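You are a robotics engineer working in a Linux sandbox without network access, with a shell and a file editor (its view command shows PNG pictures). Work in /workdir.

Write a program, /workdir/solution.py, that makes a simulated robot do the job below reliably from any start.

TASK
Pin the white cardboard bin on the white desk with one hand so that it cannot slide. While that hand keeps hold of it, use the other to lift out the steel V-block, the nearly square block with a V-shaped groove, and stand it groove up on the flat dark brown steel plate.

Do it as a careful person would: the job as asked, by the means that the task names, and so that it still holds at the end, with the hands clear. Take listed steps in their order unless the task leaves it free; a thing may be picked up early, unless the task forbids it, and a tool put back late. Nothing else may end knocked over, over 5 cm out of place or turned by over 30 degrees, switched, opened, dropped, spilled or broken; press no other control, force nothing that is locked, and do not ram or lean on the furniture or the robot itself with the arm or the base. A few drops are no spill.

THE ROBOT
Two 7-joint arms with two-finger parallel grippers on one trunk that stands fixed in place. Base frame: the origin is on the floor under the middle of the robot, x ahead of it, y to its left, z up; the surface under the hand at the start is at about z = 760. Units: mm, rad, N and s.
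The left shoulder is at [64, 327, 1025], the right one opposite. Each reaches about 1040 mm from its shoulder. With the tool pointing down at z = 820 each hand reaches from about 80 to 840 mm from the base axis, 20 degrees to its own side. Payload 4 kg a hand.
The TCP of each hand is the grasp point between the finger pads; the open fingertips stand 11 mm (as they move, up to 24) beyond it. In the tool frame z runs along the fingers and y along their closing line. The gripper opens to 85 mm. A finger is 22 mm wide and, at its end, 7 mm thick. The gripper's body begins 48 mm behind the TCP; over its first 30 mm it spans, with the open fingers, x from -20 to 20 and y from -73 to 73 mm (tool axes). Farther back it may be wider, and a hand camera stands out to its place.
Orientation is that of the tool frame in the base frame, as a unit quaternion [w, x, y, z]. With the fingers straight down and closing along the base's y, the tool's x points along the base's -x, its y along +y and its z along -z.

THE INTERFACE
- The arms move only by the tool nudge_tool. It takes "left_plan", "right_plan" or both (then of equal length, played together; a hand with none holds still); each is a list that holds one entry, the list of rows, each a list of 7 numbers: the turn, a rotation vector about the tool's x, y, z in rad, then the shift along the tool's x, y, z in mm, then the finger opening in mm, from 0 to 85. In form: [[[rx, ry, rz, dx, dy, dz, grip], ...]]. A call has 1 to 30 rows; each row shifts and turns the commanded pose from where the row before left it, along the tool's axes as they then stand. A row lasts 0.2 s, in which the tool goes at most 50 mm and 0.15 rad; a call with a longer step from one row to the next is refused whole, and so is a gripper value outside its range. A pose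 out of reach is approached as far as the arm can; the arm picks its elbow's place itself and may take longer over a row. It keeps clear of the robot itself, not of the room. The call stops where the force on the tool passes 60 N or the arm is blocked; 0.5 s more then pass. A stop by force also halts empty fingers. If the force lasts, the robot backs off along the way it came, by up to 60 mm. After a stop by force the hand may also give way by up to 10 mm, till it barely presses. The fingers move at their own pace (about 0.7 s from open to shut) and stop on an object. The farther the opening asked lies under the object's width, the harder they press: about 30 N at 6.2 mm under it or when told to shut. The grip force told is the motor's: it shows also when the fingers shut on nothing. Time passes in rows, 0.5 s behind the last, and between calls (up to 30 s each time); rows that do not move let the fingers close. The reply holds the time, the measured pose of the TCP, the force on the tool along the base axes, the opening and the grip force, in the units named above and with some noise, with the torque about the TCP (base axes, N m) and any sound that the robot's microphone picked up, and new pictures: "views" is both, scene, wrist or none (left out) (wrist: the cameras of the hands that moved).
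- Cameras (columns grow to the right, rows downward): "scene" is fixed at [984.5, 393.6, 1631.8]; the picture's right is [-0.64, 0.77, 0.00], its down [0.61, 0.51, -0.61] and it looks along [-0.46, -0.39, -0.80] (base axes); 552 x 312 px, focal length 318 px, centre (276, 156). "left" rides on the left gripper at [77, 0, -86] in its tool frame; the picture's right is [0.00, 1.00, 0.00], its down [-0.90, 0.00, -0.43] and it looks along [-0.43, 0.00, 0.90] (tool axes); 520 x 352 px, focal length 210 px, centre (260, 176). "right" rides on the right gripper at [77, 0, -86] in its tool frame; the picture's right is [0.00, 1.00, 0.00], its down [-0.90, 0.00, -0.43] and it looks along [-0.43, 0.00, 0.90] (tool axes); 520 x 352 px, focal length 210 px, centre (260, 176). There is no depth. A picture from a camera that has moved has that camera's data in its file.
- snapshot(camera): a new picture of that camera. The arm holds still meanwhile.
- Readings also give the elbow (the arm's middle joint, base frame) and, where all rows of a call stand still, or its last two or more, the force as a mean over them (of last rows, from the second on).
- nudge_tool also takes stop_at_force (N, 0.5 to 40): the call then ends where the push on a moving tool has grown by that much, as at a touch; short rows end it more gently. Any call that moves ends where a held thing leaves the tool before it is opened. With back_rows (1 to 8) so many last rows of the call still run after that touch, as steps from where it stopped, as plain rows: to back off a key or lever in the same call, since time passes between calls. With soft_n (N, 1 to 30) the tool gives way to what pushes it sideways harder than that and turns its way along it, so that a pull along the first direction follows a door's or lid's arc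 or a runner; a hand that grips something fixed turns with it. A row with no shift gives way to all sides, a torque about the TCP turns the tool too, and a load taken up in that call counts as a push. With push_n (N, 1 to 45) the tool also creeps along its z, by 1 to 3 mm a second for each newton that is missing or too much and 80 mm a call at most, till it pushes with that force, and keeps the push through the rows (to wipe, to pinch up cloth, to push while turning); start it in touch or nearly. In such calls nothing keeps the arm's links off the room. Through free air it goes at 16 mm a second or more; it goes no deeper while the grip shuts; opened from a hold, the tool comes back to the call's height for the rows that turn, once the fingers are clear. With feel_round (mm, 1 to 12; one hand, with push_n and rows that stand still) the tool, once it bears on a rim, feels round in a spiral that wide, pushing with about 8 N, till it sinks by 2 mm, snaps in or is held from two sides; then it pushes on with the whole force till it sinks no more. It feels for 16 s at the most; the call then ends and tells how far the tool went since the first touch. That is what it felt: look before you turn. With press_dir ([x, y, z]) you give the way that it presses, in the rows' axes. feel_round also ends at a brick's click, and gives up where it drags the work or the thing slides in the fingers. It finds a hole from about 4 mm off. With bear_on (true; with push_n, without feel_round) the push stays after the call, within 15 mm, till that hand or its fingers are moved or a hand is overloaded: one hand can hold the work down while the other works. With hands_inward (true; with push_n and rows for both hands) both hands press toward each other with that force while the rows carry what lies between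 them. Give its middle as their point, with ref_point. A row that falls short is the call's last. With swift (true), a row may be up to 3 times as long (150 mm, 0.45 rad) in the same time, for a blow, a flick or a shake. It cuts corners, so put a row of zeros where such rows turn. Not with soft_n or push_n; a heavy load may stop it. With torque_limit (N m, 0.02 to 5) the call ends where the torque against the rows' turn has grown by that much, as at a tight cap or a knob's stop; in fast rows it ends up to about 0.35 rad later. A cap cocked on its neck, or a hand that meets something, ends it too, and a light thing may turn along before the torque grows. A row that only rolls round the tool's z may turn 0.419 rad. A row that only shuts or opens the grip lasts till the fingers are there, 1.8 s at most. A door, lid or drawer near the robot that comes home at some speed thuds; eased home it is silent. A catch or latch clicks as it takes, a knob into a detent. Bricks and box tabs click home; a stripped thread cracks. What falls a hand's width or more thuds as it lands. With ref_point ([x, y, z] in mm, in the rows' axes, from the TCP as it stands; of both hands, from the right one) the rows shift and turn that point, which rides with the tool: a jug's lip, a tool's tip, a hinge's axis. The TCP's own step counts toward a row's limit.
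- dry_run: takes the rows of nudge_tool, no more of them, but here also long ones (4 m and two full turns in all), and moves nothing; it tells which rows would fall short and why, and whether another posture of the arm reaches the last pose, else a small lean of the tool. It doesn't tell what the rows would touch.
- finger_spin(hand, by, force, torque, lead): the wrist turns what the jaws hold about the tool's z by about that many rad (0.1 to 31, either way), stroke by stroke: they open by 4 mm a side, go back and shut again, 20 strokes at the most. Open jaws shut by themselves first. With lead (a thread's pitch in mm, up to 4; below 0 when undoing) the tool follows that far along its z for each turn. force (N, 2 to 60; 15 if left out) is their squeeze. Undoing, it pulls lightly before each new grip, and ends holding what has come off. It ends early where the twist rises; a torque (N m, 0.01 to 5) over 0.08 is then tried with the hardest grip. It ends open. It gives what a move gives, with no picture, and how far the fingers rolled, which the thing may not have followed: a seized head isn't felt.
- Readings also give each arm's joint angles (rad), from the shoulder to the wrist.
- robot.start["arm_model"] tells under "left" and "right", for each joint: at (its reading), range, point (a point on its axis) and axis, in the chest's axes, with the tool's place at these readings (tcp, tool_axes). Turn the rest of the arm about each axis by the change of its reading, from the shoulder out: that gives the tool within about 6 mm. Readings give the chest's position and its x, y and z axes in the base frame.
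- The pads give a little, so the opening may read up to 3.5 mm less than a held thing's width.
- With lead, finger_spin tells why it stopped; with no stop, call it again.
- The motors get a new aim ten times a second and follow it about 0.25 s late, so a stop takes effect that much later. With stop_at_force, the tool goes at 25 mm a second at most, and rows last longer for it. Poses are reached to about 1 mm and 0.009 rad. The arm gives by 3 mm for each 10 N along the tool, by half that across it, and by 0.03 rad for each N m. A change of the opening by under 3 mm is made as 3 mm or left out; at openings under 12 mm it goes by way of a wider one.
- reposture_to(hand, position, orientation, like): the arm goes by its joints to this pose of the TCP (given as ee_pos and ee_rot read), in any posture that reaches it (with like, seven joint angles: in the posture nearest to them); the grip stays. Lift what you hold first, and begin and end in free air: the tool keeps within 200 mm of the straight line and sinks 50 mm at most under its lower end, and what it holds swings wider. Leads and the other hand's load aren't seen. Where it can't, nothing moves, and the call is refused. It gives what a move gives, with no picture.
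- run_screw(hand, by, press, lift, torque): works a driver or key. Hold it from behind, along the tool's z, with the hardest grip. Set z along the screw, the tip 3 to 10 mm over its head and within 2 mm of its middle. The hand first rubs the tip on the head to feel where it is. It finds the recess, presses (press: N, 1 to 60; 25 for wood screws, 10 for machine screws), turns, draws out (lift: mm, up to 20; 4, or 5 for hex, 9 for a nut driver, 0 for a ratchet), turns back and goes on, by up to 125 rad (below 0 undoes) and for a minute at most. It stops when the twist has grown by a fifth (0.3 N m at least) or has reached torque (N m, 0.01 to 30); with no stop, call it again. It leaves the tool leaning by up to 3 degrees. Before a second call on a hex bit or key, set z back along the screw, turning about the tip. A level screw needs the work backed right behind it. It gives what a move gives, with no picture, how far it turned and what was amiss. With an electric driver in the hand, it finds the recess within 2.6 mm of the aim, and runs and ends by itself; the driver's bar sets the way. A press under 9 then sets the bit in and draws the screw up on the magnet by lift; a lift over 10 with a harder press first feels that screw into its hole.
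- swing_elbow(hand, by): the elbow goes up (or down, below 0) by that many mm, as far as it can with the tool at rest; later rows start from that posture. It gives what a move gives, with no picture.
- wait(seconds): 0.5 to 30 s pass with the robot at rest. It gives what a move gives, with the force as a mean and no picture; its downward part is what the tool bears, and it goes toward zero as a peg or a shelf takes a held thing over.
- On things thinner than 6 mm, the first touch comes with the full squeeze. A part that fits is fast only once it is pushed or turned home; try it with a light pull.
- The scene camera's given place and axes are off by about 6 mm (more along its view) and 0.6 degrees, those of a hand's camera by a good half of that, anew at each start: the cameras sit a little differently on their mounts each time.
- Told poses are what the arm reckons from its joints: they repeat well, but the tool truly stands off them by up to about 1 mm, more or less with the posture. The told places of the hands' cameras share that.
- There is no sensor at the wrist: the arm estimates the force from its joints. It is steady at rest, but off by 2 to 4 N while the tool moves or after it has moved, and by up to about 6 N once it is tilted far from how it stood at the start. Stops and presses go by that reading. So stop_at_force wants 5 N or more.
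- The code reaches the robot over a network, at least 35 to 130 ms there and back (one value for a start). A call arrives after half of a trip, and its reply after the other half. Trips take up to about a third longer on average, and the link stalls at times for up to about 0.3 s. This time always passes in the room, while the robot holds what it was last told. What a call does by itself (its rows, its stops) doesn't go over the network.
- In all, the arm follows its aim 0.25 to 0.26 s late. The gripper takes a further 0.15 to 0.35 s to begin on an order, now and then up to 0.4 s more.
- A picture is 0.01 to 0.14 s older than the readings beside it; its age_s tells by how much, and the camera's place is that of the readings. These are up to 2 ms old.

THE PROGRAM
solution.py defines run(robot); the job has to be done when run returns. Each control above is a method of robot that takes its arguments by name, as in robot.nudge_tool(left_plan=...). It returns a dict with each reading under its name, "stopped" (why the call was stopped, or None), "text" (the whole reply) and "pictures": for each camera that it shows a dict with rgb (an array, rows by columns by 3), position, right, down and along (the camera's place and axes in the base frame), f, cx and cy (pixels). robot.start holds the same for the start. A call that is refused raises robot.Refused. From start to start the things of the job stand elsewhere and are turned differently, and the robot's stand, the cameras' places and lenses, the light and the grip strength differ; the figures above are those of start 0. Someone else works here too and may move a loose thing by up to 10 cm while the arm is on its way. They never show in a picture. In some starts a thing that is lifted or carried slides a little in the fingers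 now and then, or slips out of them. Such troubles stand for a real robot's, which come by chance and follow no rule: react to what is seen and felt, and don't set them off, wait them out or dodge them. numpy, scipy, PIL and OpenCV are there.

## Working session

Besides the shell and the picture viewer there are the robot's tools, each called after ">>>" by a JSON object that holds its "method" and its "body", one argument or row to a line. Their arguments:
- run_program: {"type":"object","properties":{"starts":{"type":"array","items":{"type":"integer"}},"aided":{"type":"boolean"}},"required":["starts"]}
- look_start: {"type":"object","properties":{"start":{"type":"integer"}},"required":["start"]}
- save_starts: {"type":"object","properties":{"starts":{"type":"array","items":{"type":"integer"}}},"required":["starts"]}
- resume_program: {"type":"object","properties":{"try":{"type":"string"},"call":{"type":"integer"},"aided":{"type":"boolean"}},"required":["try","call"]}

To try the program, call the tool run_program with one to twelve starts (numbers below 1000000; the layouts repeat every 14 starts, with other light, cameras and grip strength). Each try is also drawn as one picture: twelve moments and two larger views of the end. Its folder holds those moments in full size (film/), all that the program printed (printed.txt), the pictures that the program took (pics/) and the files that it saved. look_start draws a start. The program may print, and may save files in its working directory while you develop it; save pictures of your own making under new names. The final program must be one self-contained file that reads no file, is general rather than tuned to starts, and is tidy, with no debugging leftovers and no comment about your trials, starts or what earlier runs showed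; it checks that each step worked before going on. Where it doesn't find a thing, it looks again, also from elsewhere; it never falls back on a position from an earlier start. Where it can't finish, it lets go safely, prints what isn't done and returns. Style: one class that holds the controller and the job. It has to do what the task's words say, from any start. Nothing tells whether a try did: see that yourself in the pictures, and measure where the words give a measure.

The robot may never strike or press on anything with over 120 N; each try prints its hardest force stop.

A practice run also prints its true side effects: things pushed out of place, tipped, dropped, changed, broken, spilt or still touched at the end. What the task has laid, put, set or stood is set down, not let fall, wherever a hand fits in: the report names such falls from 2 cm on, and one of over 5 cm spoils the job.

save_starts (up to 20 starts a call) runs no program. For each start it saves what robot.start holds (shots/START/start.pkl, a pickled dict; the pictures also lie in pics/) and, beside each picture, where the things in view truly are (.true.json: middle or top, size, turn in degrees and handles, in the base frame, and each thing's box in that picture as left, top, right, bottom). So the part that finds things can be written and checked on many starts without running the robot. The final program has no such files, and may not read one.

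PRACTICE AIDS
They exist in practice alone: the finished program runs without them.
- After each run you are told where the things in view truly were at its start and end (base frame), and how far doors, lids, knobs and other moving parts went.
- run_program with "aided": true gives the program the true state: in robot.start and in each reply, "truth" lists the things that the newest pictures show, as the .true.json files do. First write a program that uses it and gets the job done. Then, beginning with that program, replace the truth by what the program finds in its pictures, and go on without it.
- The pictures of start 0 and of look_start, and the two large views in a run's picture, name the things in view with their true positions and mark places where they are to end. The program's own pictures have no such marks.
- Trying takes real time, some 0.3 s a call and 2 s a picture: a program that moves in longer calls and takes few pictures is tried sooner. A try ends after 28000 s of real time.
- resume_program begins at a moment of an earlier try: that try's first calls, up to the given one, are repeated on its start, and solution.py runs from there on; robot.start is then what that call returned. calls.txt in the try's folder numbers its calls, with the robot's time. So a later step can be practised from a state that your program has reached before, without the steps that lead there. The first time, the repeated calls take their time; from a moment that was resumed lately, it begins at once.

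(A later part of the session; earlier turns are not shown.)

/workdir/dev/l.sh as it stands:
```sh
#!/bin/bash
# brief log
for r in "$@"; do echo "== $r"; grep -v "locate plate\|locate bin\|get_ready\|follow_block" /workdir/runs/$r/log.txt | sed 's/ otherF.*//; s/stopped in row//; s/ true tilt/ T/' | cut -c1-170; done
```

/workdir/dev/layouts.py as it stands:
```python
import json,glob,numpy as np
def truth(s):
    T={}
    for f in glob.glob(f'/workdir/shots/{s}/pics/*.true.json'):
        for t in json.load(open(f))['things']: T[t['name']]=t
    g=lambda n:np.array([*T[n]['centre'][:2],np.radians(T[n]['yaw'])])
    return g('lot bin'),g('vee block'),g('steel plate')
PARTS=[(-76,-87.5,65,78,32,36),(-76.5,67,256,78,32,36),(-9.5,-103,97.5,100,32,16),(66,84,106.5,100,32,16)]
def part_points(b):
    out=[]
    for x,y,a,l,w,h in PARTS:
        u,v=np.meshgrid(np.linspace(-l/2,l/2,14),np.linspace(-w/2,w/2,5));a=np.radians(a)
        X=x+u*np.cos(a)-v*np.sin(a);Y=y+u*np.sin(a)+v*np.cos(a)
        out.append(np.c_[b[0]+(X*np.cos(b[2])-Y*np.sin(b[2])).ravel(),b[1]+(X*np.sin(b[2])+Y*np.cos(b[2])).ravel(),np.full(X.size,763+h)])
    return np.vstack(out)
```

```bash
cd /workdir; cat dev/data.py; ls runs/017_start104 runs/017_start104/film | head -30; ls runs | head -100 | tr '\n' ' '; dev/l.sh 017_start100 | grep -v "locate_block.*None" | head -60
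```

```text
import pickle,glob,numpy as np,functools
from PIL import Image
@functools.lru_cache(None)
def load(f): return pickle.load(open(f,'rb'))
def pics(tag=None,cam=None,runs='0*'):
    out=[]
    for f in sorted(glob.glob(f'/workdir/runs/{runs}/pics.pkl')):
        for p in load(f):
            if (tag is None or p['tag'] in tag.split()) and (cam is None or (p['cam']=='scene')==(cam=='scene')):
                p['run']=f.split('/')[3];out.append(p)
    return out
def mont(ims,out,cols=3,scale=1.):
    ims=[Image.fromarray(np.ascontiguousarray(i)).convert('RGB') for i in ims]
    w=int(max(i.width for i in ims)*scale);h=int(max(i.height for i in ims)*scale)
    M=Image.new('RGB',(w*cols,h*((len(ims)+cols-1)//cols)))
    for k,i in enumerate(ims): M.paste(i.resize((int(i.width*scale),int(i.height*scale)),Image.LANCZOS),((k%cols)*w,(k//cols)*h))
    M.save(out)
def place(p,n): t=p['T'][n];return np.array([*t['centre'][:2],np.radians(t['yaw'])])
def proj(p,X):
    d=np.asarray(X,float)-p['position'];z=d@p['along'];return np.stack([p['f']*(d@p['right'])/z+p['cx']-.5,p['f']*(d@p['down'])/z+p['cy']-.5],-1)
def crop(p,X,mm=55,size=150,im=None):
    import cv2
    u=proj(p,X);r=mm*p['f']/((np.asarray(X)-p['position'])@p['along']);k=size/2/r
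    return cv2.warpAffine(p['rgb'] if im is None else im,np.array([[k,0,size/2-k*u[0]],[0,k,size/2-k*u[1]]]),(size,size),flags=cv2.INTER_CUBIC)
runs/017_start104:
calls.txt
film
film.png
log.txt
pics
pics.pkl
printed.txt
solution.py

runs/017_start104/film:
00_0s.png
01_42s.png
02_93s.png
03_134s.png
04_198s.png
05_254s.png
06_379s.png
07_468s.png
08_646s.png
09_907s.png
10_1017s.png
11_1071s.png
002_start12 003_start12 004_start3 005_start1 005_start3 006_start0 006_start10 006_start11 006_start12 006_start13 006_start2 006_start4 006_start5 006_start6 006_start7 006_start8 006_start9 007_start14 007_start15 007_start18 007_start24 007_start25 007_start26 007_start28 007_start29 007_start32 007_start38 007_start39 007_start40 008_start1 008_start15 009_start1 009_start15 009_start26 009_start29 009_start40 009_start43 009_start57 009_start71 010_start15 010_start26 010_start29 010_start32 010_start40 011_start1 011_start13 011_start15 011_start2 011_start26 011_start29 011_start32 011_start40 011_start6 011_start7 011_start8 011_start9 012_start43 013_start0 013_start1 013_start10 013_start11 013_start2 013_start3 013_start4 013_start5 013_start6 013_start7 013_start8 013_start9 014_start12 014_start13 014_start2 014_start3 015_start1 015_start10 015_start15 015_start26 015_start29 015_start32 015_start40 015_start5 015_start6 015_start7 015_start8 015_start9 016_start10 017_start100 017_start101 017_start102 017_start103 017_start104 017_start105 017_start106 017_start107 017_start108 017_start109 == 017_start100
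   43 locate_block 4 297/0.49 -100/0.20 -16/0.28 91/0.39 [834.6 293.5 781. ] up [0.0, 0.0, 1.0] err [0.6 1.5 0. ] 0 T 0
   43 survey [0.7 1.1 0.6] [ 2.  -1.9 -0.7] [834.6 293.5 781. ] up [0.0, 0.0, 1.0] err [0.6 1.5 0. ] 0 T 0 472
   43 choose_plan 20.0 left [576, 358, 852, 52, 60] 1.45
   93 pin_bin [577, 357, 852, 51, 60] F [-0.3, -3.7, 7.5] open 5.9
   93 all_transfers slide14 lift12 (0.2, [831, 294, 796, -3, 25], [832, 291, 796, 45, 25], 65)
  110 confirm_block 1 116/0.67 [833.9 292.8 781. ] up [0.0, 0.0, 1.0] err [-0.1  0.8  0. ] -0 T 0
  117 take_hold True [830, 293, 797, -4, 25] F [-1.6, 2.7, 2.2] open 44.5
  124 slide [832, 290, 797, 45, 25] F [-1.9, 0.8, 2.9] open 43.9
  129   ~ vee block [834.0, 292.0, 781.0] -15.0 -> [835.0, 292.0, 781.0] 45.0 0
  132 locate_block 2 223/0.64 -5/0.29 34/0.39 58/0.44 [834.9 293.1 781. ] up [0.0, 0.0, 1.0] err [-0.1  1.1  0. ] -0 T 0
  132 all_transfers lift11 (0.2, [831, 289, 791, 45, 45], [787, -155, 794, -45, 45], 59)
  142 confirm_block 1 111/0.64 [834.6 292.8 781. ] up [0.0, 0.0, 1.0] err [0.6 0.8 0. ] -0 T 0
  150 take_hold True [830, 288, 791, 44, 45] F [0.7, 3.3, 0.1] open 43.9
  150   STOP carry  7 (left hand): the held thing left the tool [[831.7, 289.1, 892.3]]
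  153 carry False [832, 289, 892, 44, 45] F [0.9, 3.8, -3.1] open 0.0
  156   ~ vee block [834.0, 292.0, 781.0] 45.0 -> [836.0, 291.0, 781.0] 46.0 0
  159 locate_block 2 217/0.60 2/0.47 -6/0.29 80/0.47 [836.3 292.4 781. ] up [0.0, 0.0, 1.0] err [0.3 1.4 0. ] 0 T 0
  159 all_transfers lift11 (0.2, [832, 288, 791, 46, 45], [787, -155, 794, -45, 45], 59)
  171 confirm_block 1 120/0.67 [836.4 292.6 781. ] up [0.0, 0.0, 1.0] err [0.4 1.6 0. ] 0 T 0
  180 take_hold True [833, 288, 792, 47, 45] F [1.5, 1.9, -0.7] open 43.9
  187 move MISS carry left [-3, 10, -4, 1, 10]
  187   HEARD thud
  190 TEST DROP [841, 103, 917, 28, 28]
  190 carry False [841, 104, 917, 28, 28] F [1.7, 1.7, -0.4] open 0.0
  191   ~ vee block [836.0, 291.0, 781.0] 46.0 -> [863.0, 78.0, 782.0] 52.0 90
  196 locate_block 2 -33/0.25 23/0.36 166/0.72 0/0.30 [864.  79. 782.] up [-0.0, 1.0, 0.0] err [1. 1. 0.] -0 T 90
  196 find_path NONE left [723, 33, 838, 109, -30] [787, -153, 833, -60, 60]
  196 find_path NONE left [713, 3, 838, 105, -30] [787, -153, 833, -60, 60]
  196 find_path NONE left [712, 2, 838, 120, -30] [787, -153, 833, -60, 60]
  196 all_transfers
  196 PRINT Letting go, because the V-block is out of the free hand's reach.
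  228 move MISS let_go left [0, 1, -5, 0, 0]
  306 locate_block 2 -2/-0.01 21/0.35 149/0.64 39/0.42 [863.9  78.5 782. ] up [-0.0, 1.0, 0.0] err [0.9 0.5 0. ] 0 T 90
  306 survey [0.6 1.3 0.4] [ 2.  -1.8 -0.6] [863.9  78.5 782. ] up [-0.0, 1.0, 0.0] err [0.9 0.5 0. ] 0 T 90 454
  306 choose_plan 28.9 right [575, 359, 852, -129, 0] 1.45
  342 pin_bin [575, 360, 851, -129, 0] F [-0.4, 2.5, 7.7] open 5.9
  342 all_transfers drag29 slide9 lift5 (1.45, [851, 71, 829, 30, 40], [771, -9, 829, 30, 40], 0)
  352 confirm_block 1 65/0.68 [864.6  76.8 782. ] up [-0.0, 1.0, 0.0] err [ 1.6 -1.2  0. ] -0 T 90
  354   STOP take_hold  19 (right hand): touch [[851.7, 68.8, 829.5]]
  359 take_hold True [852, 69, 830, 30, 40] F [0.3, -0.7, 1.8] open 0.0
  367 move MISS drag right [2, 3, 0, 0, 1]
  367 drag [774, -8, 829, 30, 41] F [1.1, 0.0, 13.0] open 0.0
  368 move MISS release right [-2, -2, -10, 0, -1]
  370   ~ vee block [863.0, 78.0, 782.0] 52.0 -> [786.0, 1.0, 782.0] 52.0 90
  373 locate_block 2 -3/0.00 -0/0.00 97/0.53 -3/0.00 [787.3  -0.3 782. ] up [-0.0, 1.0, 0.0] err [ 1.3 -1.3  0. ] -1 T 90
  373 all_transfers slide9 lift5 (1.45, [785, -3, 797, 51, 30], [783, 1, 797, -15, 30], 51)
  381 confirm_block 1 49/0.58 [787.1  -0.1 782. ] up [-0.0, 1.0, 0.0] err [ 1.1 -1.1  0. ] -0 T 90
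  388 take_hold True [784, -3, 797, 51, 30] F [0.2, -0.7, 2.4] open 35.6
  398 slide [784, 1, 797, -15, 31] F [-1.0, -1.5, 3.2] open 35.6
  402   ~ vee block [786.0, 1.0, 782.0] 52.0 -> [786.0, 1.0, 782.0] -15.0 90
  404 locate_block 2 -20/0.00 -1/-0.00 111/0.54 -13/-0.00 [788.   -0.4 782. ] up [-0.0, 1.0, 0.0] err [ 2.  -1.4  0. ] -0 T 90
  404 all_transfers slide9 lift5 (1.45, [784, 1, 797, -15, 35], [787, -5, 797, 75, 35], 51)
  415 confirm_block 1 63/0.66 [787.6  -0.8 782. ] up [-0.0, 1.0, 0.0] err [ 1.6 -1.8  0. ] 1 T 90
  422 take_hold True [783, 0, 796, -14, 35] F [-2.5, 0.5, 0.7] open 35.3
  434 slide [786, -5, 796, 75, 35] F [-1.1, -1.8, 1.8] open 35.3
  438   ~ vee block [786.0, 1.0, 782.0] -15.0 -> [787.0, 0.0, 782.0] 75.0 90
  440 locate_block 2 -18/0.14 -0/-0.01 125/0.61 2/0.31 [788.   -0.4 782. ] up [-0.0, 1.0, 0.0] err [ 1.  -0.4  0. ] -0 T 90
  440 all_transfers slide9 lift5 (1.45, [787, -5, 797, 75, 35], [784, 1, 797, -15, 35], 51)
  451 confirm_block 1 33/0.49 [788.    0.6 782. ] up [-0.0, 1.0, 0.0] err [1.  0.6 0. ] -1 T 90
```

```bash
cd /workdir; dev/l.sh 017_start100 | sed -n '60,200p' | cut -c1-150 | awk '!/locate_block.*None/ || NR%3==0' | head -90
```

```text
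  440 locate_block 2 -18/0.14 -0/-0.01 125/0.61 2/0.31 [788.   -0.4 782. ] up [-0.0, 1.0, 0.0] err [ 1.  -0.4  0. ] -0 T 90
  440 all_transfers slide9 lift5 (1.45, [787, -5, 797, 75, 35], [784, 1, 797, -15, 35], 51)
  451 confirm_block 1 33/0.49 [788.    0.6 782. ] up [-0.0, 1.0, 0.0] err [1.  0.6 0. ] -1 T 90
  457 take_hold True [786, -4, 796, 74, 35] F [-0.7, 0.2, 2.9] open 35.6
  470 slide [784, 1, 796, -15, 35] F [-0.1, 1.3, 2.6] open 35.3
  474   ~ vee block [787.0, 0.0, 782.0] 75.0 -> [786.0, 1.0, 782.0] -15.0 90
  477 locate_block 2 -31/0.00 -5/0.29 120/0.61 -22/0.25 [787.5  -0.8 782. ] up [-0.0, 1.0, 0.0] err [ 1.5 -1.8  0. ] -0 T 90
  477 all_transfers lift5 (1.45, [786, -6, 792, 75, 45], [839, -152, 790, -180, -45], 65)
  487 confirm_block 1 57/0.62 [786.5  -0.8 782. ] up [-0.0, 1.0, 0.0] err [ 0.5 -1.8  0. ] -0 T 90
  494 take_hold True [785, -6, 792, 75, 45] F [0.6, -0.8, 2.8] open 50.0
  494   STOP carry  4 (right hand): the held thing left the tool [[784.9, -7.2, 836.5]]
  496   STOP carry  1 (right hand): the held thing left the tool [[784.7, -7.3, 836.3]]
  496 carry False [785, -7, 836, 75, 45] F [-1.1, 0.3, 1.8] open 0.0
  499   ~ vee block [786.0, 1.0, 782.0] -15.0 -> [799.0, 17.0, 782.0] 23.0 90
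  502 locate_block 2 -12/0.18 -0/-0.00 162/0.66 -2/0.30 [800.3  16.2 782. ] up [-0.0, 1.0, 0.0] err [ 1.3 -0.8  0. ] 0 T 90
  502 all_transfers slide9 lift5 (1.45, [797, 15, 797, 23, 25], [747, -4, 797, 0, 25], 51)
  513 confirm_block 1 56/0.63 [800.7  16.1 782. ] up [-0.0, 1.0, 0.0] err [ 1.7 -0.9  0. ] -0 T 90
  520 take_hold True [797, 14, 797, 23, 25] F [-1.6, -2.1, 2.7] open 35.3
  525 slide [747, -3, 797, 0, 25] F [-0.9, 0.7, 1.0] open 35.3
  529   ~ vee block [799.0, 17.0, 782.0] 23.0 -> [750.0, -2.0, 782.0] 0.0 90
  531 locate_block 2 -13/0.00 -13/0.27 112/0.59 -12/0.00 [751.5  -3.5 782. ] up [-0.0, 1.0, 0.0] err [ 1.5 -1.5  0. ] -1 T 90
  531 all_transfers lift5 (1.45, [751, -9, 792, 89, 45], [839, -152, 790, -180, -45], 65)
  542 confirm_block 1 82/0.77 [750.4  -2.6 782. ] up [-0.0, 1.0, 0.0] err [ 0.4 -0.6  0. ] -1 T 90
  548 take_hold True [750, -8, 792, 89, 45] F [-1.0, 0.0, 2.8] open 50.0
  555 TEST DROP [750, -21, 844, 90, 19]
  555 carry False [749, -21, 843, 90, 19] F [-1.8, 0.4, 1.1] open 0.0
  558   ~ vee block [750.0, -2.0, 782.0] 0.0 -> [719.0, -34.0, 782.0] 12.0 90
  563 locate_block 2 -31/0.21 -6/0.28 112/0.54 3/0.31 [719.4 -33.9 782. ] up [-0.0, 1.0, 0.0] err [0.4 0.1 0. ] -0 T 90
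  563 all_transfers lift5 (1.45, [720, -39, 792, -78, -40], [840, -149, 789, -30, 50], 65)
  576 confirm_block 1 52/0.51 [720.1 -36.  782. ] up [-0.0, 1.0, 0.0] err [ 1.1 -2.   0. ] -1 T 90
  583 take_hold True [720, -41, 792, -79, -40] F [-1.9, -0.1, 1.1] open 50.0
  590 TEST DROP [724, -108, 822, -83, -9]
  590 carry False [723, -108, 822, -83, -10] F [-3.1, 0.2, 1.3] open 50.0
  595   ~ vee block [719.0, -34.0, 782.0] 12.0 -> [724.0, -113.0, 785.0] 8.0 78
  604 locate_block 3 -108/0.19 -34/0.24 77/0.42 -40/0.24 None
  619 PRINT Letting go, because the V-block was lost from sight.
  704 locate_block 2 -0/0.29 0/0.35 45/0.40 45/0.40 None
  738 locate_block 5 -81/0.19 -82/-0.01 53/0.34 -65/0.18 None
  777 locate_block 4 -89/0.00 -53/0.00 60/0.38 -29/0.26 None
  824 locate_block 3 -112/0.18 -70/0.20 -32/0.26 -36/0.00 None
  851 PRINT Letting go, because the V-block was not found.
  932 locate_block 2 0/0.00 0/0.00 62/0.45 32/0.37 None
  964 locate_block 5 -77/0.20 -84/0.01 47/0.34 -76/0.16 None
 1003 locate_block 4 -90/0.00 -53/0.00 75/0.40 -32/0.26 None
 1047 locate_block 3 -54/0.00 -51/0.21 -19/0.27 -68/0.20 None
 1072 PRINT Letting go, because the V-block was not found.
 1154 locate_block 2 0/0.00 0/0.46 61/0.45 38/0.39 None
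 1189 locate_block 5 -24/-0.01 -29/0.07 74/0.36 -24/-0.02 None
 1207 locate_block 2 0/0.00 0/0.00 81/0.49 26/0.36 [ 723.5 -110.4  782. ] up [-0.0, 1.0, 0.0] err [-0.5  2.6 -3. ] -2 T 78
 1207 survey [0.3 1.3 0.5] [ 1.9 -1.4 -0.7] [ 723.5 -110.4  782. ] up [-0.0, 1.0, 0.0] err [-0.5  2.6 -3. ] -2 T 78 449
 1207 choose_plan 4.6 right [559, 337, 852, -128, 0] 0.2
 1238 pin_bin [558, 338, 852, -129, 0] F [-3.9, 3.7, 7.1] open 5.9
 1238 all_transfers lift5 (1.45, [724, -116, 792, 96, 45], [839, -151, 790, -180, -45], 65)
 1247 confirm_block 1 60/0.64 [ 723.6 -109.4  782. ] up [-0.0, 1.0, 0.0] err [-0.4  3.6 -3. ] -2 T 78
 1253 take_hold True [724, -114, 791, 96, 45] F [-3.2, -1.4, 0.8] open 50.4
 1261   ~ vee block [724.0, -113.0, 785.0] 8.0 -> [844.0, -151.0, 834.0] 90.0 12
 1261   STOP carry  16 (right hand): touch [[838.8, -152.0, 800.4]]
 1267 carry True [839, -152, 801, 180, -45] F [0.1, -1.3, -3.0] open 50.0
 1271   ~ vee block [844.0, -151.0, 834.0] 90.0 -> [845.0, -151.0, 784.0] 90.0 0
 1276 locate_block 2 108/0.46 -14/0.26 -9/0.28 47/0.42 [ 846.4 -152.1  784. ] up [0.0, 0.0, 1.0] err [ 1.4 -1.1  0. ] -1 T 0
 1276 PRINT The V-block stands groove up on the plate.
 1293 cpu 612
```

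View /workdir/runs/017_start106/film.png

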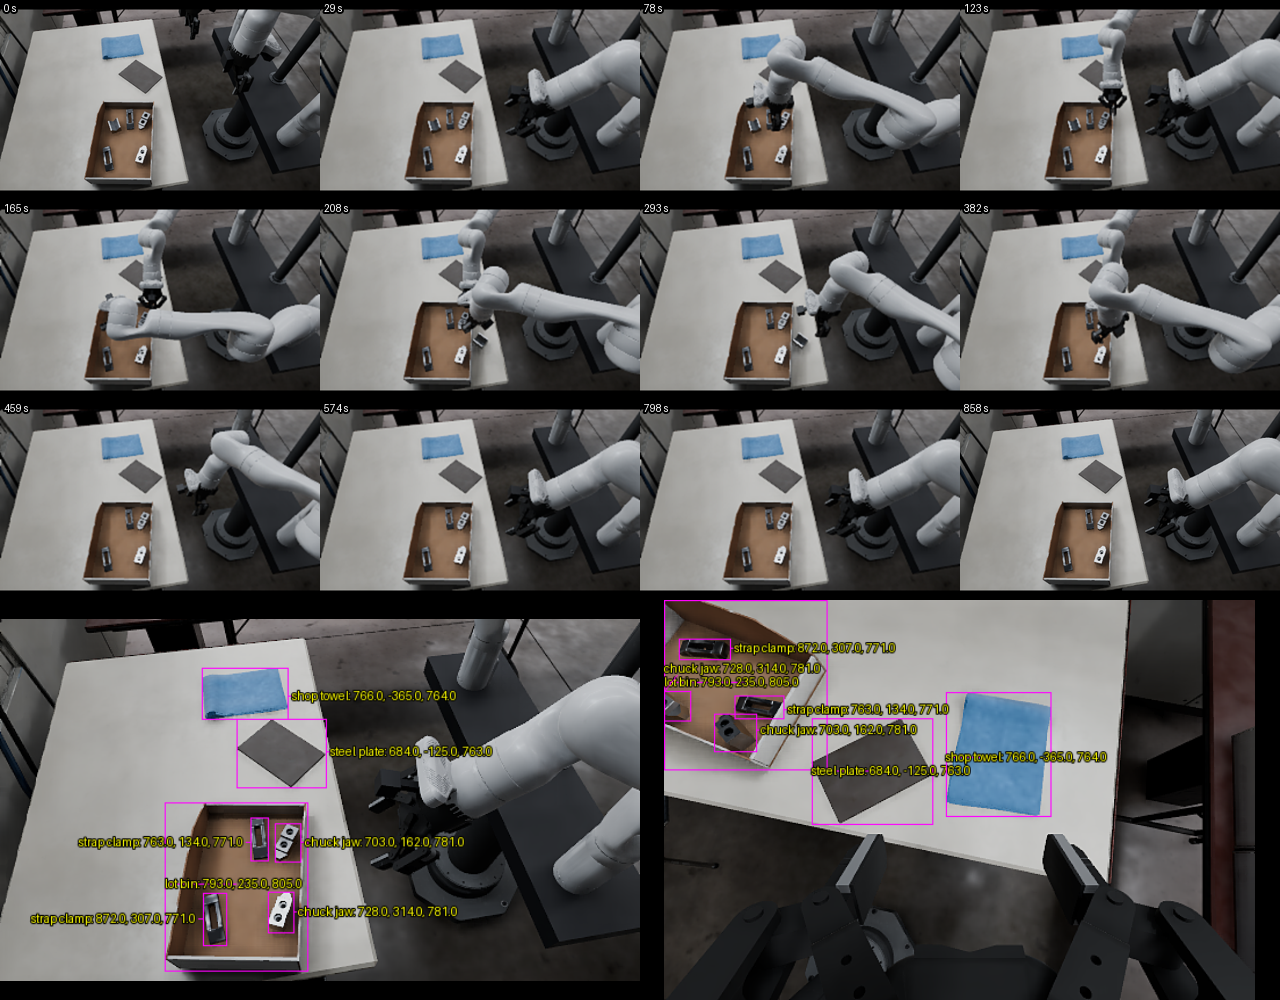

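```bash
cd /workdir; for r in runs/017_*; do echo "== $r $(grep -c 'held thing left' $r/log.txt) slips: $(grep -A4 'held thing left\|TEST DROP' $r/log.txt | grep '~ vee' | sed 's/.*-> //' | tr '\n' ';')"; grep "PRINT\|blocked\|MISS\|NONE" $r/log.txt | grep -v "not found" | cut -c1-120; done
```

```text
== runs/017_start100 3 slips: [836.0, 291.0, 781.0] 46.0 0;[863.0, 78.0, 782.0] 52.0 90;[799.0, 17.0, 782.0] 23.0 90;[719.0, -34.0, 782.0] 12.0 90;[724.0, -113.0, 785.0] 8.0 78;
  187 move MISS carry left [-3, 10, -4, 1, 10]
  196 find_path NONE left [723, 33, 838, 109, -30] [787, -153, 833, -60, 60]
  196 find_path NONE left [713, 3, 838, 105, -30] [787, -153, 833, -60, 60]
  196 find_path NONE left [712, 2, 838, 120, -30] [787, -153, 833, -60, 60]
  196 PRINT Letting go, because the V-block is out of the free hand's reach.
  228 move MISS let_go left [0, 1, -5, 0, 0]
  367 move MISS drag right [2, 3, 0, 0, 1]
  368 move MISS release right [-2, -2, -10, 0, -1]
  619 PRINT Letting go, because the V-block was lost from sight.
 1276 PRINT The V-block stands groove up on the plate.
== runs/017_start101 1 slips: [636.0, 123.0, 778.0] 146.0 0;[626.0, 23.0, 778.0] 122.0 0;[630.0, -2.0, 778.0] 122.0 0;[648.0, -97.0, 778.0] 127.0 0;
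  288 PRINT The V-block stands groove up on the plate.
== runs/017_start102 5 slips: [729.0, 402.0, 781.0] 36.0 0;[736.0, 269.0, 788.0] -74.0 90;[709.0, 360.0, 788.0] -73.0 90;[669.0, 377.0, 788.0] -78.0 90;[666.0, 371.0, 781.0] 52.0 0;[777.0, 116.0, 778.0] -37.0 0;[607.0, -72.0, 784.0] -82.0 0;
  182 move MISS release left [1, 0, -7, 0, -1]
  315 move MISS carry left [0, 1, -1, 0, -4]
  444 PRINT The V-block stands groove up on the plate.
== runs/017_start103 0 slips: [662.0, 190.0, 781.0] 147.0 180;[692.0, 235.0, 781.0] 123.0 180;[720.0, 265.0, 781.0] 87.0 180;
  396 PRINT The V-block stands groove up on the plate.
== runs/017_start104 0 slips: [888.0, -65.0, 781.0] 20.0 8;
  129   STOP carry stopped in row 5 (right hand): the arm was blocked [[816.3, 118.5, 812.7]]
  132   STOP carry stopped in row 3 (right hand): the arm was blocked [[812.9, 117.9, 797.8]]
  138 move MISS release right [-2, -2, -50, 0, 0]
  198 PRINT Letting go, because the V-block was lost from sight.
== runs/017_start105 3 slips: [683.0, -161.0, 778.0] -132.0 0;[690.0, -229.0, 784.0] -122.0 0;[701.0, -233.0, 784.0] -116.0 0;[669.0, -238.0, 782.0] -79.0 9;
  142 move MISS release left [0, 0, -34, 0, 0]
  254 find_path NONE left [665, -231, 829, -78, 60] [731, -266, 836, -30, 60]
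  293 PRINT Letting go, because the V-block was lost from sight.
== runs/017_start106 0 slips: [795.0, 199.0, 781.0] -72.0 0;[637.0, 266.0, 778.0] -47.0 0;[463.0, 102.0, 18.0] -37.0 0;
   41 PRINT Letting go, because it found no way there; nothing moved.
  214 find_path NONE left [637, 356, 918, -60, 28] [631, 270, 910, -36, 60]
  214 PRINT Letting go, because the left arm has no clear path.
  382 PRINT Letting go, because the V-block was lost from sight.
== runs/017_start107 1 slips: [916.0, 203.0, 781.0] 5.0 0;[910.0, 205.0, 781.0] 0.0 0;[581.0, 71.0, 778.0] -27.0 0;[581.0, 63.0, 778.0] -24.0 0;
   76 move MISS pin_bin right [-1, -2, -4, 0, -1]
  209 move MISS release left [0, 0, -25, 0, 0]
  288 PRINT The V-block stands groove up on the plate.
== runs/017_start108 1 slips: [782.0, -97.0, 784.0] -34.0 0;[789.0, -110.0, 784.0] -49.0 0;[843.0, -156.0, 784.0] -67.0 0;
  199 PRINT The V-block stands groove up on the plate.
== runs/017_start109 0 slips: [636.0, 182.0, 781.0] 56.0 0;[639.0, 177.0, 781.0] 62.0 0;[775.0, 159.0, 778.0] 57.0 0;
  105 move MISS carry right [-6, 3, -3, 1, 5]
  133 move MISS carry right [-6, 3, -6, 2, 14]
  198 move MISS drag right [5, -2, -2, -1, 1]
  199 move MISS release right [-4, 2, -15, 0, -1]
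  252 PRINT The V-block stands groove up on the plate.
```

```bash
cd /workdir; for r in 102 103 109 108; do dev/l.sh 017_start$r | grep -v "locate_block\|confirm\|survey" | cut -c1-130; done
```

```text
== 017_start102
   40 choose_plan 7.2 left [606, 190, 852, 15, 50] 1.45
   79 pin_bin [606, 190, 852, 15, 50] F [-4.5, -4.1, 8.5] open 3.6
   79 all_transfers lift5 (0.2, [726, 402, 791, -51, 10], [604, -68, 794, -75, 10], 65)
   96 take_hold True [727, 403, 791, -51, 10] F [1.0, -0.2, 0.7] open 50.0
   96   STOP carry  6 (left hand): the held thing left the tool [[728.1, 402.8, 875.5]]
   99 carry False [728, 403, 875, -51, 10] F [-1.3, 0.3, 0.0] open 0.0
  102   ~ vee block [728.0, 402.0, 781.0] 38.0 -> [729.0, 402.0, 781.0] 36.0 0
  104 all_transfers lift5 (0.2, [729, 404, 791, -53, 10], [604, -68, 794, -75, 10], 65)
  119 take_hold True [728, 404, 792, -53, 10] F [2.0, 1.5, 1.2] open 50.0
  125   HEARD thud
  128 TEST DROP [750, 280, 920, -57, 42]
  128 carry False [750, 279, 920, -57, 42] F [-0.6, 0.7, 0.4] open 0.0
  130   ~ lot bin [681.0, 334.0, 805.0] 105.0 -> [683.0, 333.0, 805.0] 105.0 0
  130   ~ vee block [729.0, 402.0, 781.0] 36.0 -> [736.0, 269.0, 788.0] -74.0 90
  132 all_transfers drag27 lift11 (1.45, [736, 274, 839, -90, 10], [696, 404, 839, -90, 10], 0)
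  167   STOP take_hold  19 (left hand): touch [[736.6, 273.4, 839.5]]
  171 take_hold True [737, 273, 840, -90, 10] F [-0.3, -1.2, 0.8] open 0.0
  180 drag [695, 405, 838, -90, 10] F [-3.4, -0.1, 12.7] open 0.0
  182 move MISS release left [1, 0, -7, 0, -1]
  183   ~ vee block [736.0, 270.0, 788.0] -73.0 -> [706.0, 359.0, 788.0] -72.0 90
  187   ~ vee block [706.0, 359.0, 788.0] -72.0 -> [706.0, 359.0, 788.0] -69.0 90
  187 all_transfers slide10 lift7 (1.45, [705, 359, 802, 30, 10], [705, 360, 802, -15, 10], 59)
  206   ~ vee block [706.0, 359.0, 788.0] -69.0 -> [706.0, 359.0, 788.0] -74.0 90
  214 take_hold True [704, 358, 801, 30, 10] F [1.4, 0.5, 1.4] open 44.0
  220 slide [706, 361, 801, -15, 10] F [-0.3, 0.5, 0.2] open 44.0
  224   ~ vee block [706.0, 359.0, 788.0] -74.0 -> [707.0, 361.0, 788.0] -73.0 90
  227   ~ vee block [707.0, 361.0, 788.0] -73.0 -> [707.0, 361.0, 788.0] -77.0 90
  227 all_transfers lift7 (1.45, [704, 362, 799, 165, -25], [661, -61, 787, -105, 65], 59)
  239   ~ vee block [707.0, 361.0, 788.0] -77.0 -> [707.0, 361.0, 788.0] -74.0 90
  246 take_hold True [704, 361, 799, 164, -25] F [0.0, -0.3, 1.6] open 44.0
  246   STOP carry  5 (left hand): the held thing left the tool [[704.4, 361.5, 866.2]]
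  249 carry False [704, 361, 866, 164, -25] F [0.0, 0.8, 0.4] open 0.0
  252   ~ vee block [707.0, 361.0, 788.0] -74.0 -> [709.0, 360.0, 788.0] -73.0 90
  256 all_transfers lift7 (1.45, [706, 361, 799, 165, -25], [661, -61, 787, -105, 65], 59)
  273 take_hold True [706, 361, 799, 164, -25] F [0.2, 0.0, 2.0] open 44.0
  277   HEARD thud
  280 TEST DROP [689, 357, 913, 176, -18]
  280 carry False [690, 357, 914, 176, -18] F [-0.4, -0.5, 0.2] open 0.0
  282   ~ vee block [709.0, 360.0, 788.0] -73.0 -> [669.0, 377.0, 788.0] -78.0 90
  286 all_transfers lift10 (1.45, [667, 375, 799, -146, -25], [661, -61, 787, -105, 65], 59)
  308 take_hold True [667, 375, 799, -146, -25] F [-0.1, 0.2, 1.3] open 44.0
  315 move MISS carry left [0, 1, -1, 0, -4]
  318 TEST DROP [672, 343, 916, -135, 24]
  318 carry False [672, 344, 915, -135, 24] F [-0.6, -0.1, 0.0] open 0.0
  319   ~ vee block [669.0, 377.0, 788.0] -78.0 -> [666.0, 371.0, 781.0] 52.0 0
  326 all_transfers lift5 (0.2, [669, 370, 791, 143, 15], [605, -67, 794, -90, 15], 65)
  350 take_hold True [669, 369, 792, 142, 15] F [0.2, -0.4, 1.7] open 50.0
  352   STOP carry  28 (left hand): the held thing left the tool [[756.2, 91.6, 847.2]]
  360 carry False [756, 92, 847, 15, 20] F [0.6, 0.3, 0.5] open 0.0
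  363   ~ vee block [666.0, 371.0, 781.0] 52.0 -> [777.0, 116.0, 778.0] -37.0 0
  366 all_transfers lift5 (0.2, [775, 117, 788, -37, 15], [605, -67, 794, -90, 15], 59)
  380 take_hold True [774, 118, 789, -37, 15] F [0.1, 0.1, 3.0] open 44.0
  380   STOP carry  4 (left hand): the held thing left the tool [[774.4, 117.2, 833.4]]
  382 carry False [774, 117, 834, -37, 15] F [-0.3, 0.6, 0.5] open 0.0
  388 all_transfers lift5 (0.2, [776, 118, 788, -36, 15], [605, -67, 794, -90, 15], 59)
  401 take_hold True [776, 117, 788, -36, 15] F [-0.5, 1.2, 0.4] open 44.0
  407   ~ vee block [778.0, 116.0, 778.0] -37.0 -> [606.0, -69.0, 828.0] -90.0 0
  407   STOP carry  4 (left hand): the held thing left the tool [[605.3, -67.8, 828.9]]
  410 carry False [605, -68, 829, -90, 15] F [0.2, 0.5, -0.2] open 0.0
  413   ~ vee block [606.0, -69.0, 828.0] -90.0 -> [607.0, -72.0, 784.0] -82.0 0
  415 all_transfers lift5 (0.2, [607, -69, 794, -81, 20], [604, -67, 794, -90, 20], 59)
  428 take_hold True [608, -70, 794, -82, 20] F [-1.0, 0.5, 0.8] open 44.0
  432   ~ vee block [607.0, -72.0, 784.0] -82.0 -> [604.0, -70.0, 829.0] -90.0 0
  432   STOP carry  19 (left hand): touch [[604.1, -67.5, 793.7]]
  438 carry True [603, -67, 794, -90, 20] F [-0.6, 0.0, -3.0] open 44.0
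  442   ~ vee block [604.0, -70.0, 829.0] -90.0 -> [604.0, -69.0, 784.0] -90.0 0
  444 PRINT The V-block stands groove up on the plate.
  462 cpu 124
== 017_start103
   43 choose_plan 10.7 left [593, 85, 825, 21, 60] 0.2
   94 pin_bin [594, 83, 824, 21, 60] F [-2.0, -5.4, 8.2] open 3.4
   94 all_transfers lift9 (1.45, [648, 177, 792, -135, 30], [742, -165, 795, -45, 30], 59)
  115 take_hold True [648, 176, 793, -135, 30] F [-1.4, 0.0, 1.4] open 44.1
  122 TEST DROP [679, 124, 914, -108, 26]
  122 carry False [679, 124, 914, -108, 26] F [-1.1, 1.1, 0.6] open 0.0
  124   ~ vee block [645.0, 174.0, 781.0] -135.0 -> [662.0, 190.0, 781.0] 147.0 180
  127 all_transfers lift18 slide9 lift6 (1.45, [665, 194, 792, 58, -35], [696, 258, 790, 15, 55], 65)
  159 take_hold True [665, 195, 791, 58, -35] F [-1.6, 2.1, 0.1] open 50.2
  166   HEARD thud
  168 TEST DROP [677, 229, 919, 33, -3]
  168 carry False [677, 229, 920, 33, -3] F [0.4, 0.0, -0.6] open 0.0
  170   ~ vee block [662.0, 190.0, 781.0] 147.0 -> [692.0, 235.0, 781.0] 123.0 180
  173 all_transfers slide18 lift15 slide9 lift6 (1.45, [692, 236, 794, 33, 5], [712, 266, 794, 0, 5], 65)
  204 take_hold True [691, 236, 794, 33, 5] F [0.0, 0.3, 0.7] open 50.2
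  210 slide [712, 266, 794, 0, 5] F [0.7, -0.6, 0.4] open 50.2
  214   ~ vee block [692.0, 235.0, 781.0] 123.0 -> [713.0, 266.0, 781.0] 90.0 180
  216 all_transfers lift15 slide9 lift6 (1.45, [707, 266, 790, 0, 50], [668, 275, 791, -165, -40], 65)
  242 take_hold True [706, 267, 790, 0, 50] F [0.5, 0.0, 0.5] open 50.2
  246   HEARD thud
  249 TEST DROP [705, 267, 910, -2, 49]
  249 carry False [706, 267, 910, -2, 49] F [1.3, 0.4, 1.5] open 0.0
  250   ~ vee block [713.0, 266.0, 781.0] 90.0 -> [720.0, 265.0, 781.0] 87.0 180
  254 all_transfers lift16 slide9 lift6 (1.45, [716, 266, 792, 177, -35], [684, 254, 790, 15, 55], 65)
  285 take_hold True [715, 266, 792, 177, -35] F [1.2, 0.5, 0.8] open 50.2
  304   STOP carry  14 (left hand): touch [[684.8, 254.3, 790.5]]
  308 carry True [685, 254, 791, 15, 55] F [1.3, 0.9, -3.0] open 50.2
  313   ~ vee block [720.0, 265.0, 781.0] 87.0 -> [695.0, 257.0, 785.0] -75.0 90
  316 all_transfers slide8 lift6 (1.45, [695, 258, 797, 15, 0], [685, 228, 797, 75, 0], 65)
  336 take_hold True [695, 258, 797, 15, 0] F [-0.5, 0.6, 0.2] open 50.2
  346 slide [685, 228, 797, 75, 0] F [-0.1, 0.0, 0.3] open 50.2
  351   ~ vee block [695.0, 257.0, 785.0] -75.0 -> [685.0, 229.0, 785.0] -15.0 90
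  354 all_transfers lift6 (1.45, [686, 232, 796, 75, -25], [778, -135, 787, -75, 65], 65)
  369 take_hold True [686, 232, 796, 75, -25] F [-1.6, 0.1, -0.2] open 50.2
  382   ~ vee block [685.0, 229.0, 785.0] -15.0 -> [782.0, -144.0, 829.0] -165.0 0
  382   STOP carry  19 (left hand): touch [[777.9, -134.1, 787.7]]
  388 carry True [778, -135, 788, -75, 65] F [-0.1, 0.3, -1.3] open 50.2
  392   ~ vee block [782.0, -144.0, 829.0] -165.0 -> [780.0, -144.0, 784.0] -164.0 0
  396 PRINT The V-block stands groove up on the plate.
  412 cpu 148
== 017_start109
   42 choose_plan 5.5 right [437, 65, 852, 152, -20] 1.45
   83 pin_bin [436, 63, 852, 152, -20] F [-1.2, -0.5, 6.8] open 6.0
   83 all_transfers lift5 (1.45, [576, 261, 792, 86, 30], [762, -225, 795, -45, 30], 59)
   98 take_hold True [575, 260, 793, 86, 30] F [0.1, 0.8, -0.6] open 44.0
  105 move MISS carry right [-6, 3, -3, 1, 5]
  105   HEARD thud
  107 TEST DROP [648, 186, 920, 71, 16]
  107 carry False [648, 186, 920, 71, 16] F [-2.6, 0.5, 0.9] open 0.0
  109   ~ vee block [575.0, 264.0, 781.0] 86.0 -> [636.0, 182.0, 781.0] 56.0 0
  113 all_transfers lift4 (1.45, [635, 180, 791, 56, 20], [764, -226, 794, -60, 20], 59)
  128 take_hold True [636, 181, 791, 56, 20] F [-1.2, -1.6, -0.2] open 44.0
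  133 move MISS carry right [-6, 3, -6, 2, 14]
  133   HEARD thud
  136 TEST DROP [638, 178, 913, 56, 12]
  136 carry False [639, 177, 913, 56, 12] F [-0.8, -0.7, -1.7] open 0.0
  138   ~ vee block [636.0, 182.0, 781.0] 56.0 -> [639.0, 177.0, 781.0] 62.0 0
  141 all_transfers lift5 (1.45, [638, 175, 791, 62, 20], [764, -226, 794, -60, 20], 59)
  156 take_hold True [637, 176, 792, 62, 20] F [0.5, 0.8, -1.0] open 44.0
  161   HEARD thud
  164 TEST DROP [742, 122, 918, 41, 29]
  164 carry False [741, 122, 919, 41, 29] F [-0.6, -0.7, 0.6] open 0.0
  165   ~ vee block [639.0, 177.0, 781.0] 62.0 -> [775.0, 159.0, 778.0] 57.0 0
  168 all_transfers drag24 lift4 (1.45, [770, 138, 816, 75, 65], [760, 28, 816, 75, 65], 0)
  185   STOP take_hold  22 (right hand): touch [[768.5, 138.3, 804.5]]
  190 take_hold True [768, 138, 804, 76, 65] F [-4.4, 0.5, -2.4] open 0.0
  198 move MISS drag right [5, -2, -2, -1, 1]
  198 drag [763, 26, 803, 75, 66] F [-4.9, -0.2, 14.5] open 0.0
  199 move MISS release right [-4, 2, -15, 0, -1]
  201   ~ vee block [775.0, 159.0, 778.0] 57.0 -> [769.0, 46.0, 778.0] 57.0 0
  205 all_transfers lift4 (1.45, [767, 43, 789, 57, 25], [763, -226, 795, -45, 25], 59)
  214   ~ vee block [769.0, 46.0, 778.0] 57.0 -> [799.0, 97.0, 778.0] 56.0 0
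  219 all_transfers lift4 (1.45, [796, 93, 788, 56, 40], [761, -225, 794, -30, 40], 59)
  233 take_hold True [796, 93, 788, 57, 40] F [-0.3, -0.3, -0.8] open 44.0
  240   ~ vee block [799.0, 97.0, 778.0] 56.0 -> [765.0, -228.0, 831.0] -30.0 0
  240   STOP carry  19 (right hand): touch [[761.1, -225.7, 793.4]]
  245 carry True [760, -226, 794, -30, 40] F [1.0, -3.8, -3.1] open 44.0
  249   ~ vee block [765.0, -228.0, 831.0] -30.0 -> [765.0, -228.0, 784.0] -30.0 0
  252 PRINT The V-block stands groove up on the plate.
  271 cpu 69
== 017_start108
   43 choose_plan 4.5 right [650, 303, 852, 79, 0] 0.2
   79 pin_bin [649, 303, 852, 79, 0] F [-6.3, 0.4, 8.6] open 3.5
   79 all_transfers lift4 (1.45, [783, 100, 791, 13, 40], [852, -158, 794, -15, 40], 65)
   95 take_hold True [784, 102, 791, 12, 40] F [1.2, -3.3, 2.0] open 49.9
  105 TEST DROP [815, -112, 862, -3, 16]
  105 carry False [816, -113, 862, -3, 16] F [-0.4, -1.4, -0.4] open 0.0
  108   ~ vee block [789.0, 102.0, 781.0] -77.0 -> [782.0, -97.0, 784.0] -34.0 0
  112 all_transfers lift4 (1.45, [781, -100, 795, 56, 25], [852, -160, 795, 15, 25], 65)
  127 take_hold True [780, -100, 794, 57, 25] F [0.6, -0.3, 1.2] open 50.6
  128   STOP carry  9 (right hand): the held thing left the tool [[803.0, -123.1, 829.3]]
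  132 carry False [803, -123, 830, 44, 24] F [0.2, -0.4, 1.5] open 0.0
  135   ~ vee block [782.0, -97.0, 784.0] -34.0 -> [789.0, -110.0, 784.0] -49.0 0
  138 all_transfers lift4 (1.45, [787, -112, 795, 41, 25], [852, -161, 795, 15, 25], 65)
  152 take_hold True [786, -112, 795, 41, 25] F [-0.8, -2.0, 1.2] open 49.9
  161 TEST DROP [839, -154, 834, 20, 25]
  161 carry False [839, -154, 834, 20, 25] F [0.4, -0.4, -1.3] open 0.0
  164   ~ vee block [789.0, -110.0, 784.0] -49.0 -> [843.0, -156.0, 784.0] -67.0 0
  167 all_transfers lift4 (1.45, [840, -157, 795, 24, 25], [852, -161, 795, 15, 25], 65)
  180 take_hold True [839, -157, 795, 23, 25] F [-0.1, -1.6, 1.1] open 49.9
  185   ~ vee block [843.0, -156.0, 784.0] -67.0 -> [856.0, -160.0, 830.0] -75.0 0
  185   STOP carry  19 (right hand): touch [[852.4, -161.5, 795.1]]
  191 carry True [852, -161, 795, 15, 25] F [-0.1, -1.1, -1.3] open 49.9
  195   ~ vee block [856.0, -160.0, 830.0] -75.0 -> [856.0, -161.0, 784.0] -75.0 0
  199 PRINT The V-block stands groove up on the plate.
  215 cpu 50
```

```bash
cd /workdir; cat dev/tplan.py; cat /tmp/mc.py; cat dev/ed.py
```

```text
exec(open('/workdir/dev/env.py').read())
from layouts import truth,part_points
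def simulate(sc,bl,p):
    ob=pinning_arm(p);sw=None
    for _ in range(7):
        tr=next_transfer(sc,bl,p.picker,ob,(),sw)
        if tr is None: print('   none');return
        sw=tr.swivel;print('  ',tr.kind,round(tr.cost,1),sw,P(tr.grasp),P(tr.release),round(tr.opening),hand_gaps(tr.grasp[None],tr.opening,obstacle_points(sc)))
        bl=carried(bl,tr.grasp,tr.release)
        if stands_on_plate(sc,bl): break
    a,e=hover_poses(sc,tr.grasp),hover_poses(sc,tr.release);q=arm_posture(p.picker,a,sw);r=find_path(sc,p.picker,q,a,e,ob,True)
    X=trace(r[None],30);Q=follow(p.picker,q,X)[0];B=arm_balls(p.picker,Q)
    print('   path',[P(c) for c in r[1:3]],'armgap',arm_gaps(B,ob[None]).min().round(),'room',room_gap(sc,B,BALL_RADII).min().round(),'strain',strain(p.picker,X[0],Q,.52).max().round(1))
if __name__=='__main__':
  for s in map(int,sys.argv[1:]):
    b,v,pl=truth(s);sc=Scene(b,pl,to_local(b,part_points(b)));bl=Block(np.array([v[0],v[1],781.]),rot_z(v[2]))
    t=time.time();plans=rank_plans(sc,bl);t1=time.time()-t
    for i,p in enumerate(plans):
        if is_workable(sc,bl,p):
            print('== layout',s,'plan',i,'of',len(plans),'%.0f %.0fs'%(t1,time.time()-t),round(float(p.cost),1),p.picker,'pin',P(p.pin),p.pin_swivel,'rest y',rest_pose(p.picker,pinning_arm(p))[1].round());simulate(sc,bl,p);pickle.dump((tuple(sc),tuple(p)),open(f'/tmp/plan{s}.pkl','wb'));break
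    else: print('== layout',s,'NO PLAN',len(plans))
exec(open('/workdir/dev/env.py').read())
rng=np.random.default_rng(int(sys.argv[1]))
def chain(sc,bl,p):
    out=[]
    for _ in range(7):
        tr=next_transfer(sc,bl,p.picker,pinning_arm(p))
        if tr is None: return False,out
        out.append('%s%.0f'%(tr.kind,tr.cost));bl=carried(bl,tr.grasp,tr.release)
        if stands_on_plate(sc,bl): return True,out
    return False,out
t0=time.time()
while time.time()-t0<400:
    s=rng.integers(14);sc,p=pickle.load(open(f'/tmp/plan{s}.pkl','rb'));sc=Scene(*sc);p=Plan(*p);b0=to_world(sc.bin,[54,-63,0]);O=obstacle_points(sc)
    while True:
        face=rng.choice(4,p=[.3,.3,.3,.1]);A=rot_z(rng.uniform(0,6.28))@RESTING_AXES[face]
        c=b0+rng.random()**2*(np.r_[sc.plate[:2],760]-b0)+rng.normal(size=3)*50;c[2]=support_height(sc,c)+abs(A[2])@BLOCK_HALF
        if box_distance((at_height(O,c[2])-c)@A,BLOCK_HALF).min()>2.5 and overhang(sc,c)<0: break
    bl=Block(c,A);t=time.time();ok,out=chain(sc,bl,p);msg=''
    if not ok:
        ps=rank_plans(sc,bl);i=next((i for i,q in enumerate(ps) if is_workable(sc,bl,q)),None);msg='REPIN '+('FAIL %d'%len(ps) if i is None else f'{i} {ps[i].picker} {ps[i].cost:.0f}')
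        if i is None: pickle.dump((s,c,A),open(f'/tmp/fail_{s}_{int(c[0])}.pkl','wb'))
    print(s,'face',face,c.round(),'binframe',to_local(sc.bin,c)[:2].round(),*out,msg,'%.0fs'%(time.time()-t),flush=True)
def sub(f,a,b,n=1):
    f='/workdir/'+f;s=open(f).read();assert a in s,(f,a);open(f,'w').write(s.replace(a,b,n))
def between(f,a,b,new):
    f='/workdir/'+f;s=open(f).read();i=s.index(a);j=s.index(b,i) if b else len(s);open(f,'w').write(s[:i]+new+s[j:])
```

```bash
cd /workdir; sed -i "s/'strain',strain(p.picker,X\[0\],Q,.52).max().round(1))/'strain',strain(p.picker,X[0],Q,.52).max().round(1),'zmax',X[0,:,2].max().round(),'overhang',overhang(sc,X[0]).max().round(),'len',norm(np.diff(X[0,:,:3],axis=0)).sum().round())/" dev/tplan.py; (python dev/tplan.py 0 1 2 3 4 5 6 > /tmp/a.txt &  python dev/tplan.py 7 8 9 10 11 12 13 > /tmp/b.txt; wait); cat /tmp/a.txt /tmp/b.txt
```

```text
== layout 0 plan 0 of 6 11 14s 5.9 left pin [600, 48, 852, -85, -20] 1.45 rest y 330.0
   lift 4.3 1.45 [826, 204, 792, 29, 30] [412, -197, 795, -75, 30] 59 [13.3]
   path [[571, 226, 905, 7, 25], [390, -36, 851, -58, 36]] armgap 53.0 room 29.0 strain 0.0 zmax 910.0 overhang -9.0 len 733.0
== layout 1 plan 0 of 12 4 7s 4.1 right pin [615, 237, 852, 77, 0] 1.45 rest y -330.0
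   lift 4.1 0.2 [735, -5, 791, 10, 15] [723, -257, 794, -90, 15] 65 [25.]
   path [[713, -140, 914, -14, 10], [704, -226, 839, -76, 15]] armgap 152.0 room 31.0 strain 0.0 zmax 914.0 overhang -72.0 len 283.0
== layout 2 plan 0 of 11 10 27s 18.9 left pin [576, 358, 852, 51, 60] 1.45 rest y 478.0
   slide 15.6 0.2 [831, 292, 795, -4, 20] [812, 310, 795, 45, 20] 65 [12.6]
   lift 13.4 0.2 [810, 309, 791, 34, 40] [784, -155, 794, -30, 40] 59 [18.7]
   path [[722, 146, 915, 25, 35], [775, 14, 871, -9, 41]] armgap 28.0 room 33.0 strain 0.6 zmax 915.0 overhang -48.0 len 501.0
== layout 3 plan 0 of 12 24 55s 15.3 left pin [838, 65, 852, 38, 40] 0.2 rest y 330.0
   slide 13.1 1.45 [713, 272, 794, 62, 5] [732, 243, 794, 15, 5] 65 [21.5]
   lift 11.8 1.45 [732, 247, 792, 105, -35] [761, 249, 793, -75, 55] 59 [10.7]
   lift 6.3 1.45 [763, 242, 799, 105, -25] [718, -301, 787, -45, 65] 59 [25.]
   path [[580, 145, 902, 24, 14], [604, -80, 828, -17, 51]] armgap 61.0 room 30.0 strain 0.0 zmax 910.0 overhang 25.0 len 688.0
== layout 4 plan 0 of 6 13 16s 7.1 left pin [607, 190, 852, 15, 50] 0.2 rest y 478.0
   lift 5.2 0.2 [725, 399, 792, 38, 25] [604, -67, 795, -105, 25] 59 [11.5]
   path [[798, 154, 912, -4, 17], [713, -1, 878, -59, 17]] armgap 69.0 room 34.0 strain 0.0 zmax 912.0 overhang -36.0 len 560.0
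== layout 5 plan 0 of 18 21 30s 10.5 left pin [591, 84, 825, 21, 60] 0.2 rest y 330.0
   lift 8.4 0.2 [648, 177, 792, -135, 30] [741, -165, 795, -45, 30] 59 [12.8]
   path [[697, 105, 911, -109, 25], [747, -27, 826, -73, 28]] armgap 62.0 room 34.0 strain 0.7 zmax 911.0 overhang -47.0 len 388.0
== layout 6 plan 0 of 12 7 11s 12.1 right pin [670, 199, 852, 11, 30] 1.45 rest y -330.0
   slide 11.9 1.45 [881, 171, 793, 35, 55] [830, 132, 793, 30, 55] 59 [8.8]
   lift 6.0 1.45 [831, 132, 790, 30, 50] [782, -161, 793, -30, 50] 59 [10.8]
   path [[898, -65, 911, 13, 54], [828, -119, 852, 3, 47]] armgap 63.0 room 34.0 strain 0.2 zmax 911.0 overhang -68.0 len 371.0
== layout 7 plan 0 of 13 10 14s 12.4 right pin [969, 236, 852, -46, 60] 0.2 rest y -330.0
   slide 8.6 1.45 [865, -11, 795, -12, 45] [866, -13, 795, 15, 45] 71 [17.4]
   lift 5.0 1.45 [865, -12, 791, 4, 45] [785, -283, 794, -45, 45] 65 [11.8]
   path [[808, -142, 911, -5, 41], [774, -271, 838, -43, 47]] armgap 177.0 room 34.0 strain 0.1 zmax 911.0 overhang -74.0 len 305.0
== layout 8 plan 0 of 18 13 18s 10.1 left pin [652, 147, 842, 80, 30] 0.2 rest y 330.0
   lift 8.4 1.45 [830, 169, 790, -76, 50] [678, -127, 793, 15, 50] 59 [8.]
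   path [[611, 316, 991, -50, 21], [464, -119, 915, -6, 48]] armgap 20.0 room 37.0 strain 0.7 zmax 991.0 overhang 93.0 len 960.0
== layout 9 plan 0 of 6 18 29s 18.0 left pin [818, 36, 852, 9, 30] 1.45 rest y 330.0
   slide 16.1 1.45 [954, 231, 794, 22, 50] [904, 203, 794, 0, 50] 65 [7.6]
   lift 7.7 1.45 [904, 202, 791, 11, 45] [684, -90, 794, -15, 45] 59 [12.6]
   path [[739, 209, 928, -4, 44], [608, 2, 882, -18, 53]] armgap 40.0 room 35.0 strain 0.0 zmax 928.0 overhang -11.0 len 536.0
== layout 10 plan 0 of 12 5 10s 4.5 right pin [648, 302, 852, 80, 0] 0.2 rest y -330.0
   lift 4.5 1.45 [783, 101, 791, 13, 40] [851, -159, 794, -15, 40] 65 [19.5]
   path [[800, 6, 918, 1, 38], [823, -75, 900, -7, 34]] armgap 101.0 room 34.0 strain 0.0 zmax 918.0 overhang -81.0 len 287.0
== layout 11 plan 0 of 9 12 16s 4.5 right pin [436, 64, 852, 152, -20] 1.45 rest y -330.0
   lift 4.5 1.45 [575, 260, 792, 86, 30] [762, -224, 795, -45, 30] 59 [12.2]
   path [[714, 117, 919, 63, 29], [775, -61, 820, 14, 46]] armgap 91.0 room 32.0 strain 0.0 zmax 919.0 overhang -72.0 len 571.0
== layout 12 plan 0 of 12 13 20s 6.5 right pin [546, 314, 842, -177, 0] 1.45 rest y -330.0
   lift 6.5 1.45 [602, 142, 791, -64, -15] [752, -208, 794, -180, -15] 65 [8.3]
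   path [[599, -75, 898, 15, -9], [706, -129, 816, 91, -13]] armgap 103.0 room 30.0 strain 0.7 zmax 910.0 overhang -30.0 len 450.0
== layout 13 plan 0 of 9 10 17s 6.1 left pin [766, -44, 808, -161, -20] 1.45 rest y 330.0
   lift 4.4 1.45 [856, 115, 792, -47, 35] [368, -201, 795, -120, 35] 59 [13.8]
   path [[708, 121, 927, -60, 33], [447, -32, 821, -112, 40]] armgap 79.0 room 34.0 strain 0.0 zmax 927.0 overhang -68.0 len 652.0
```

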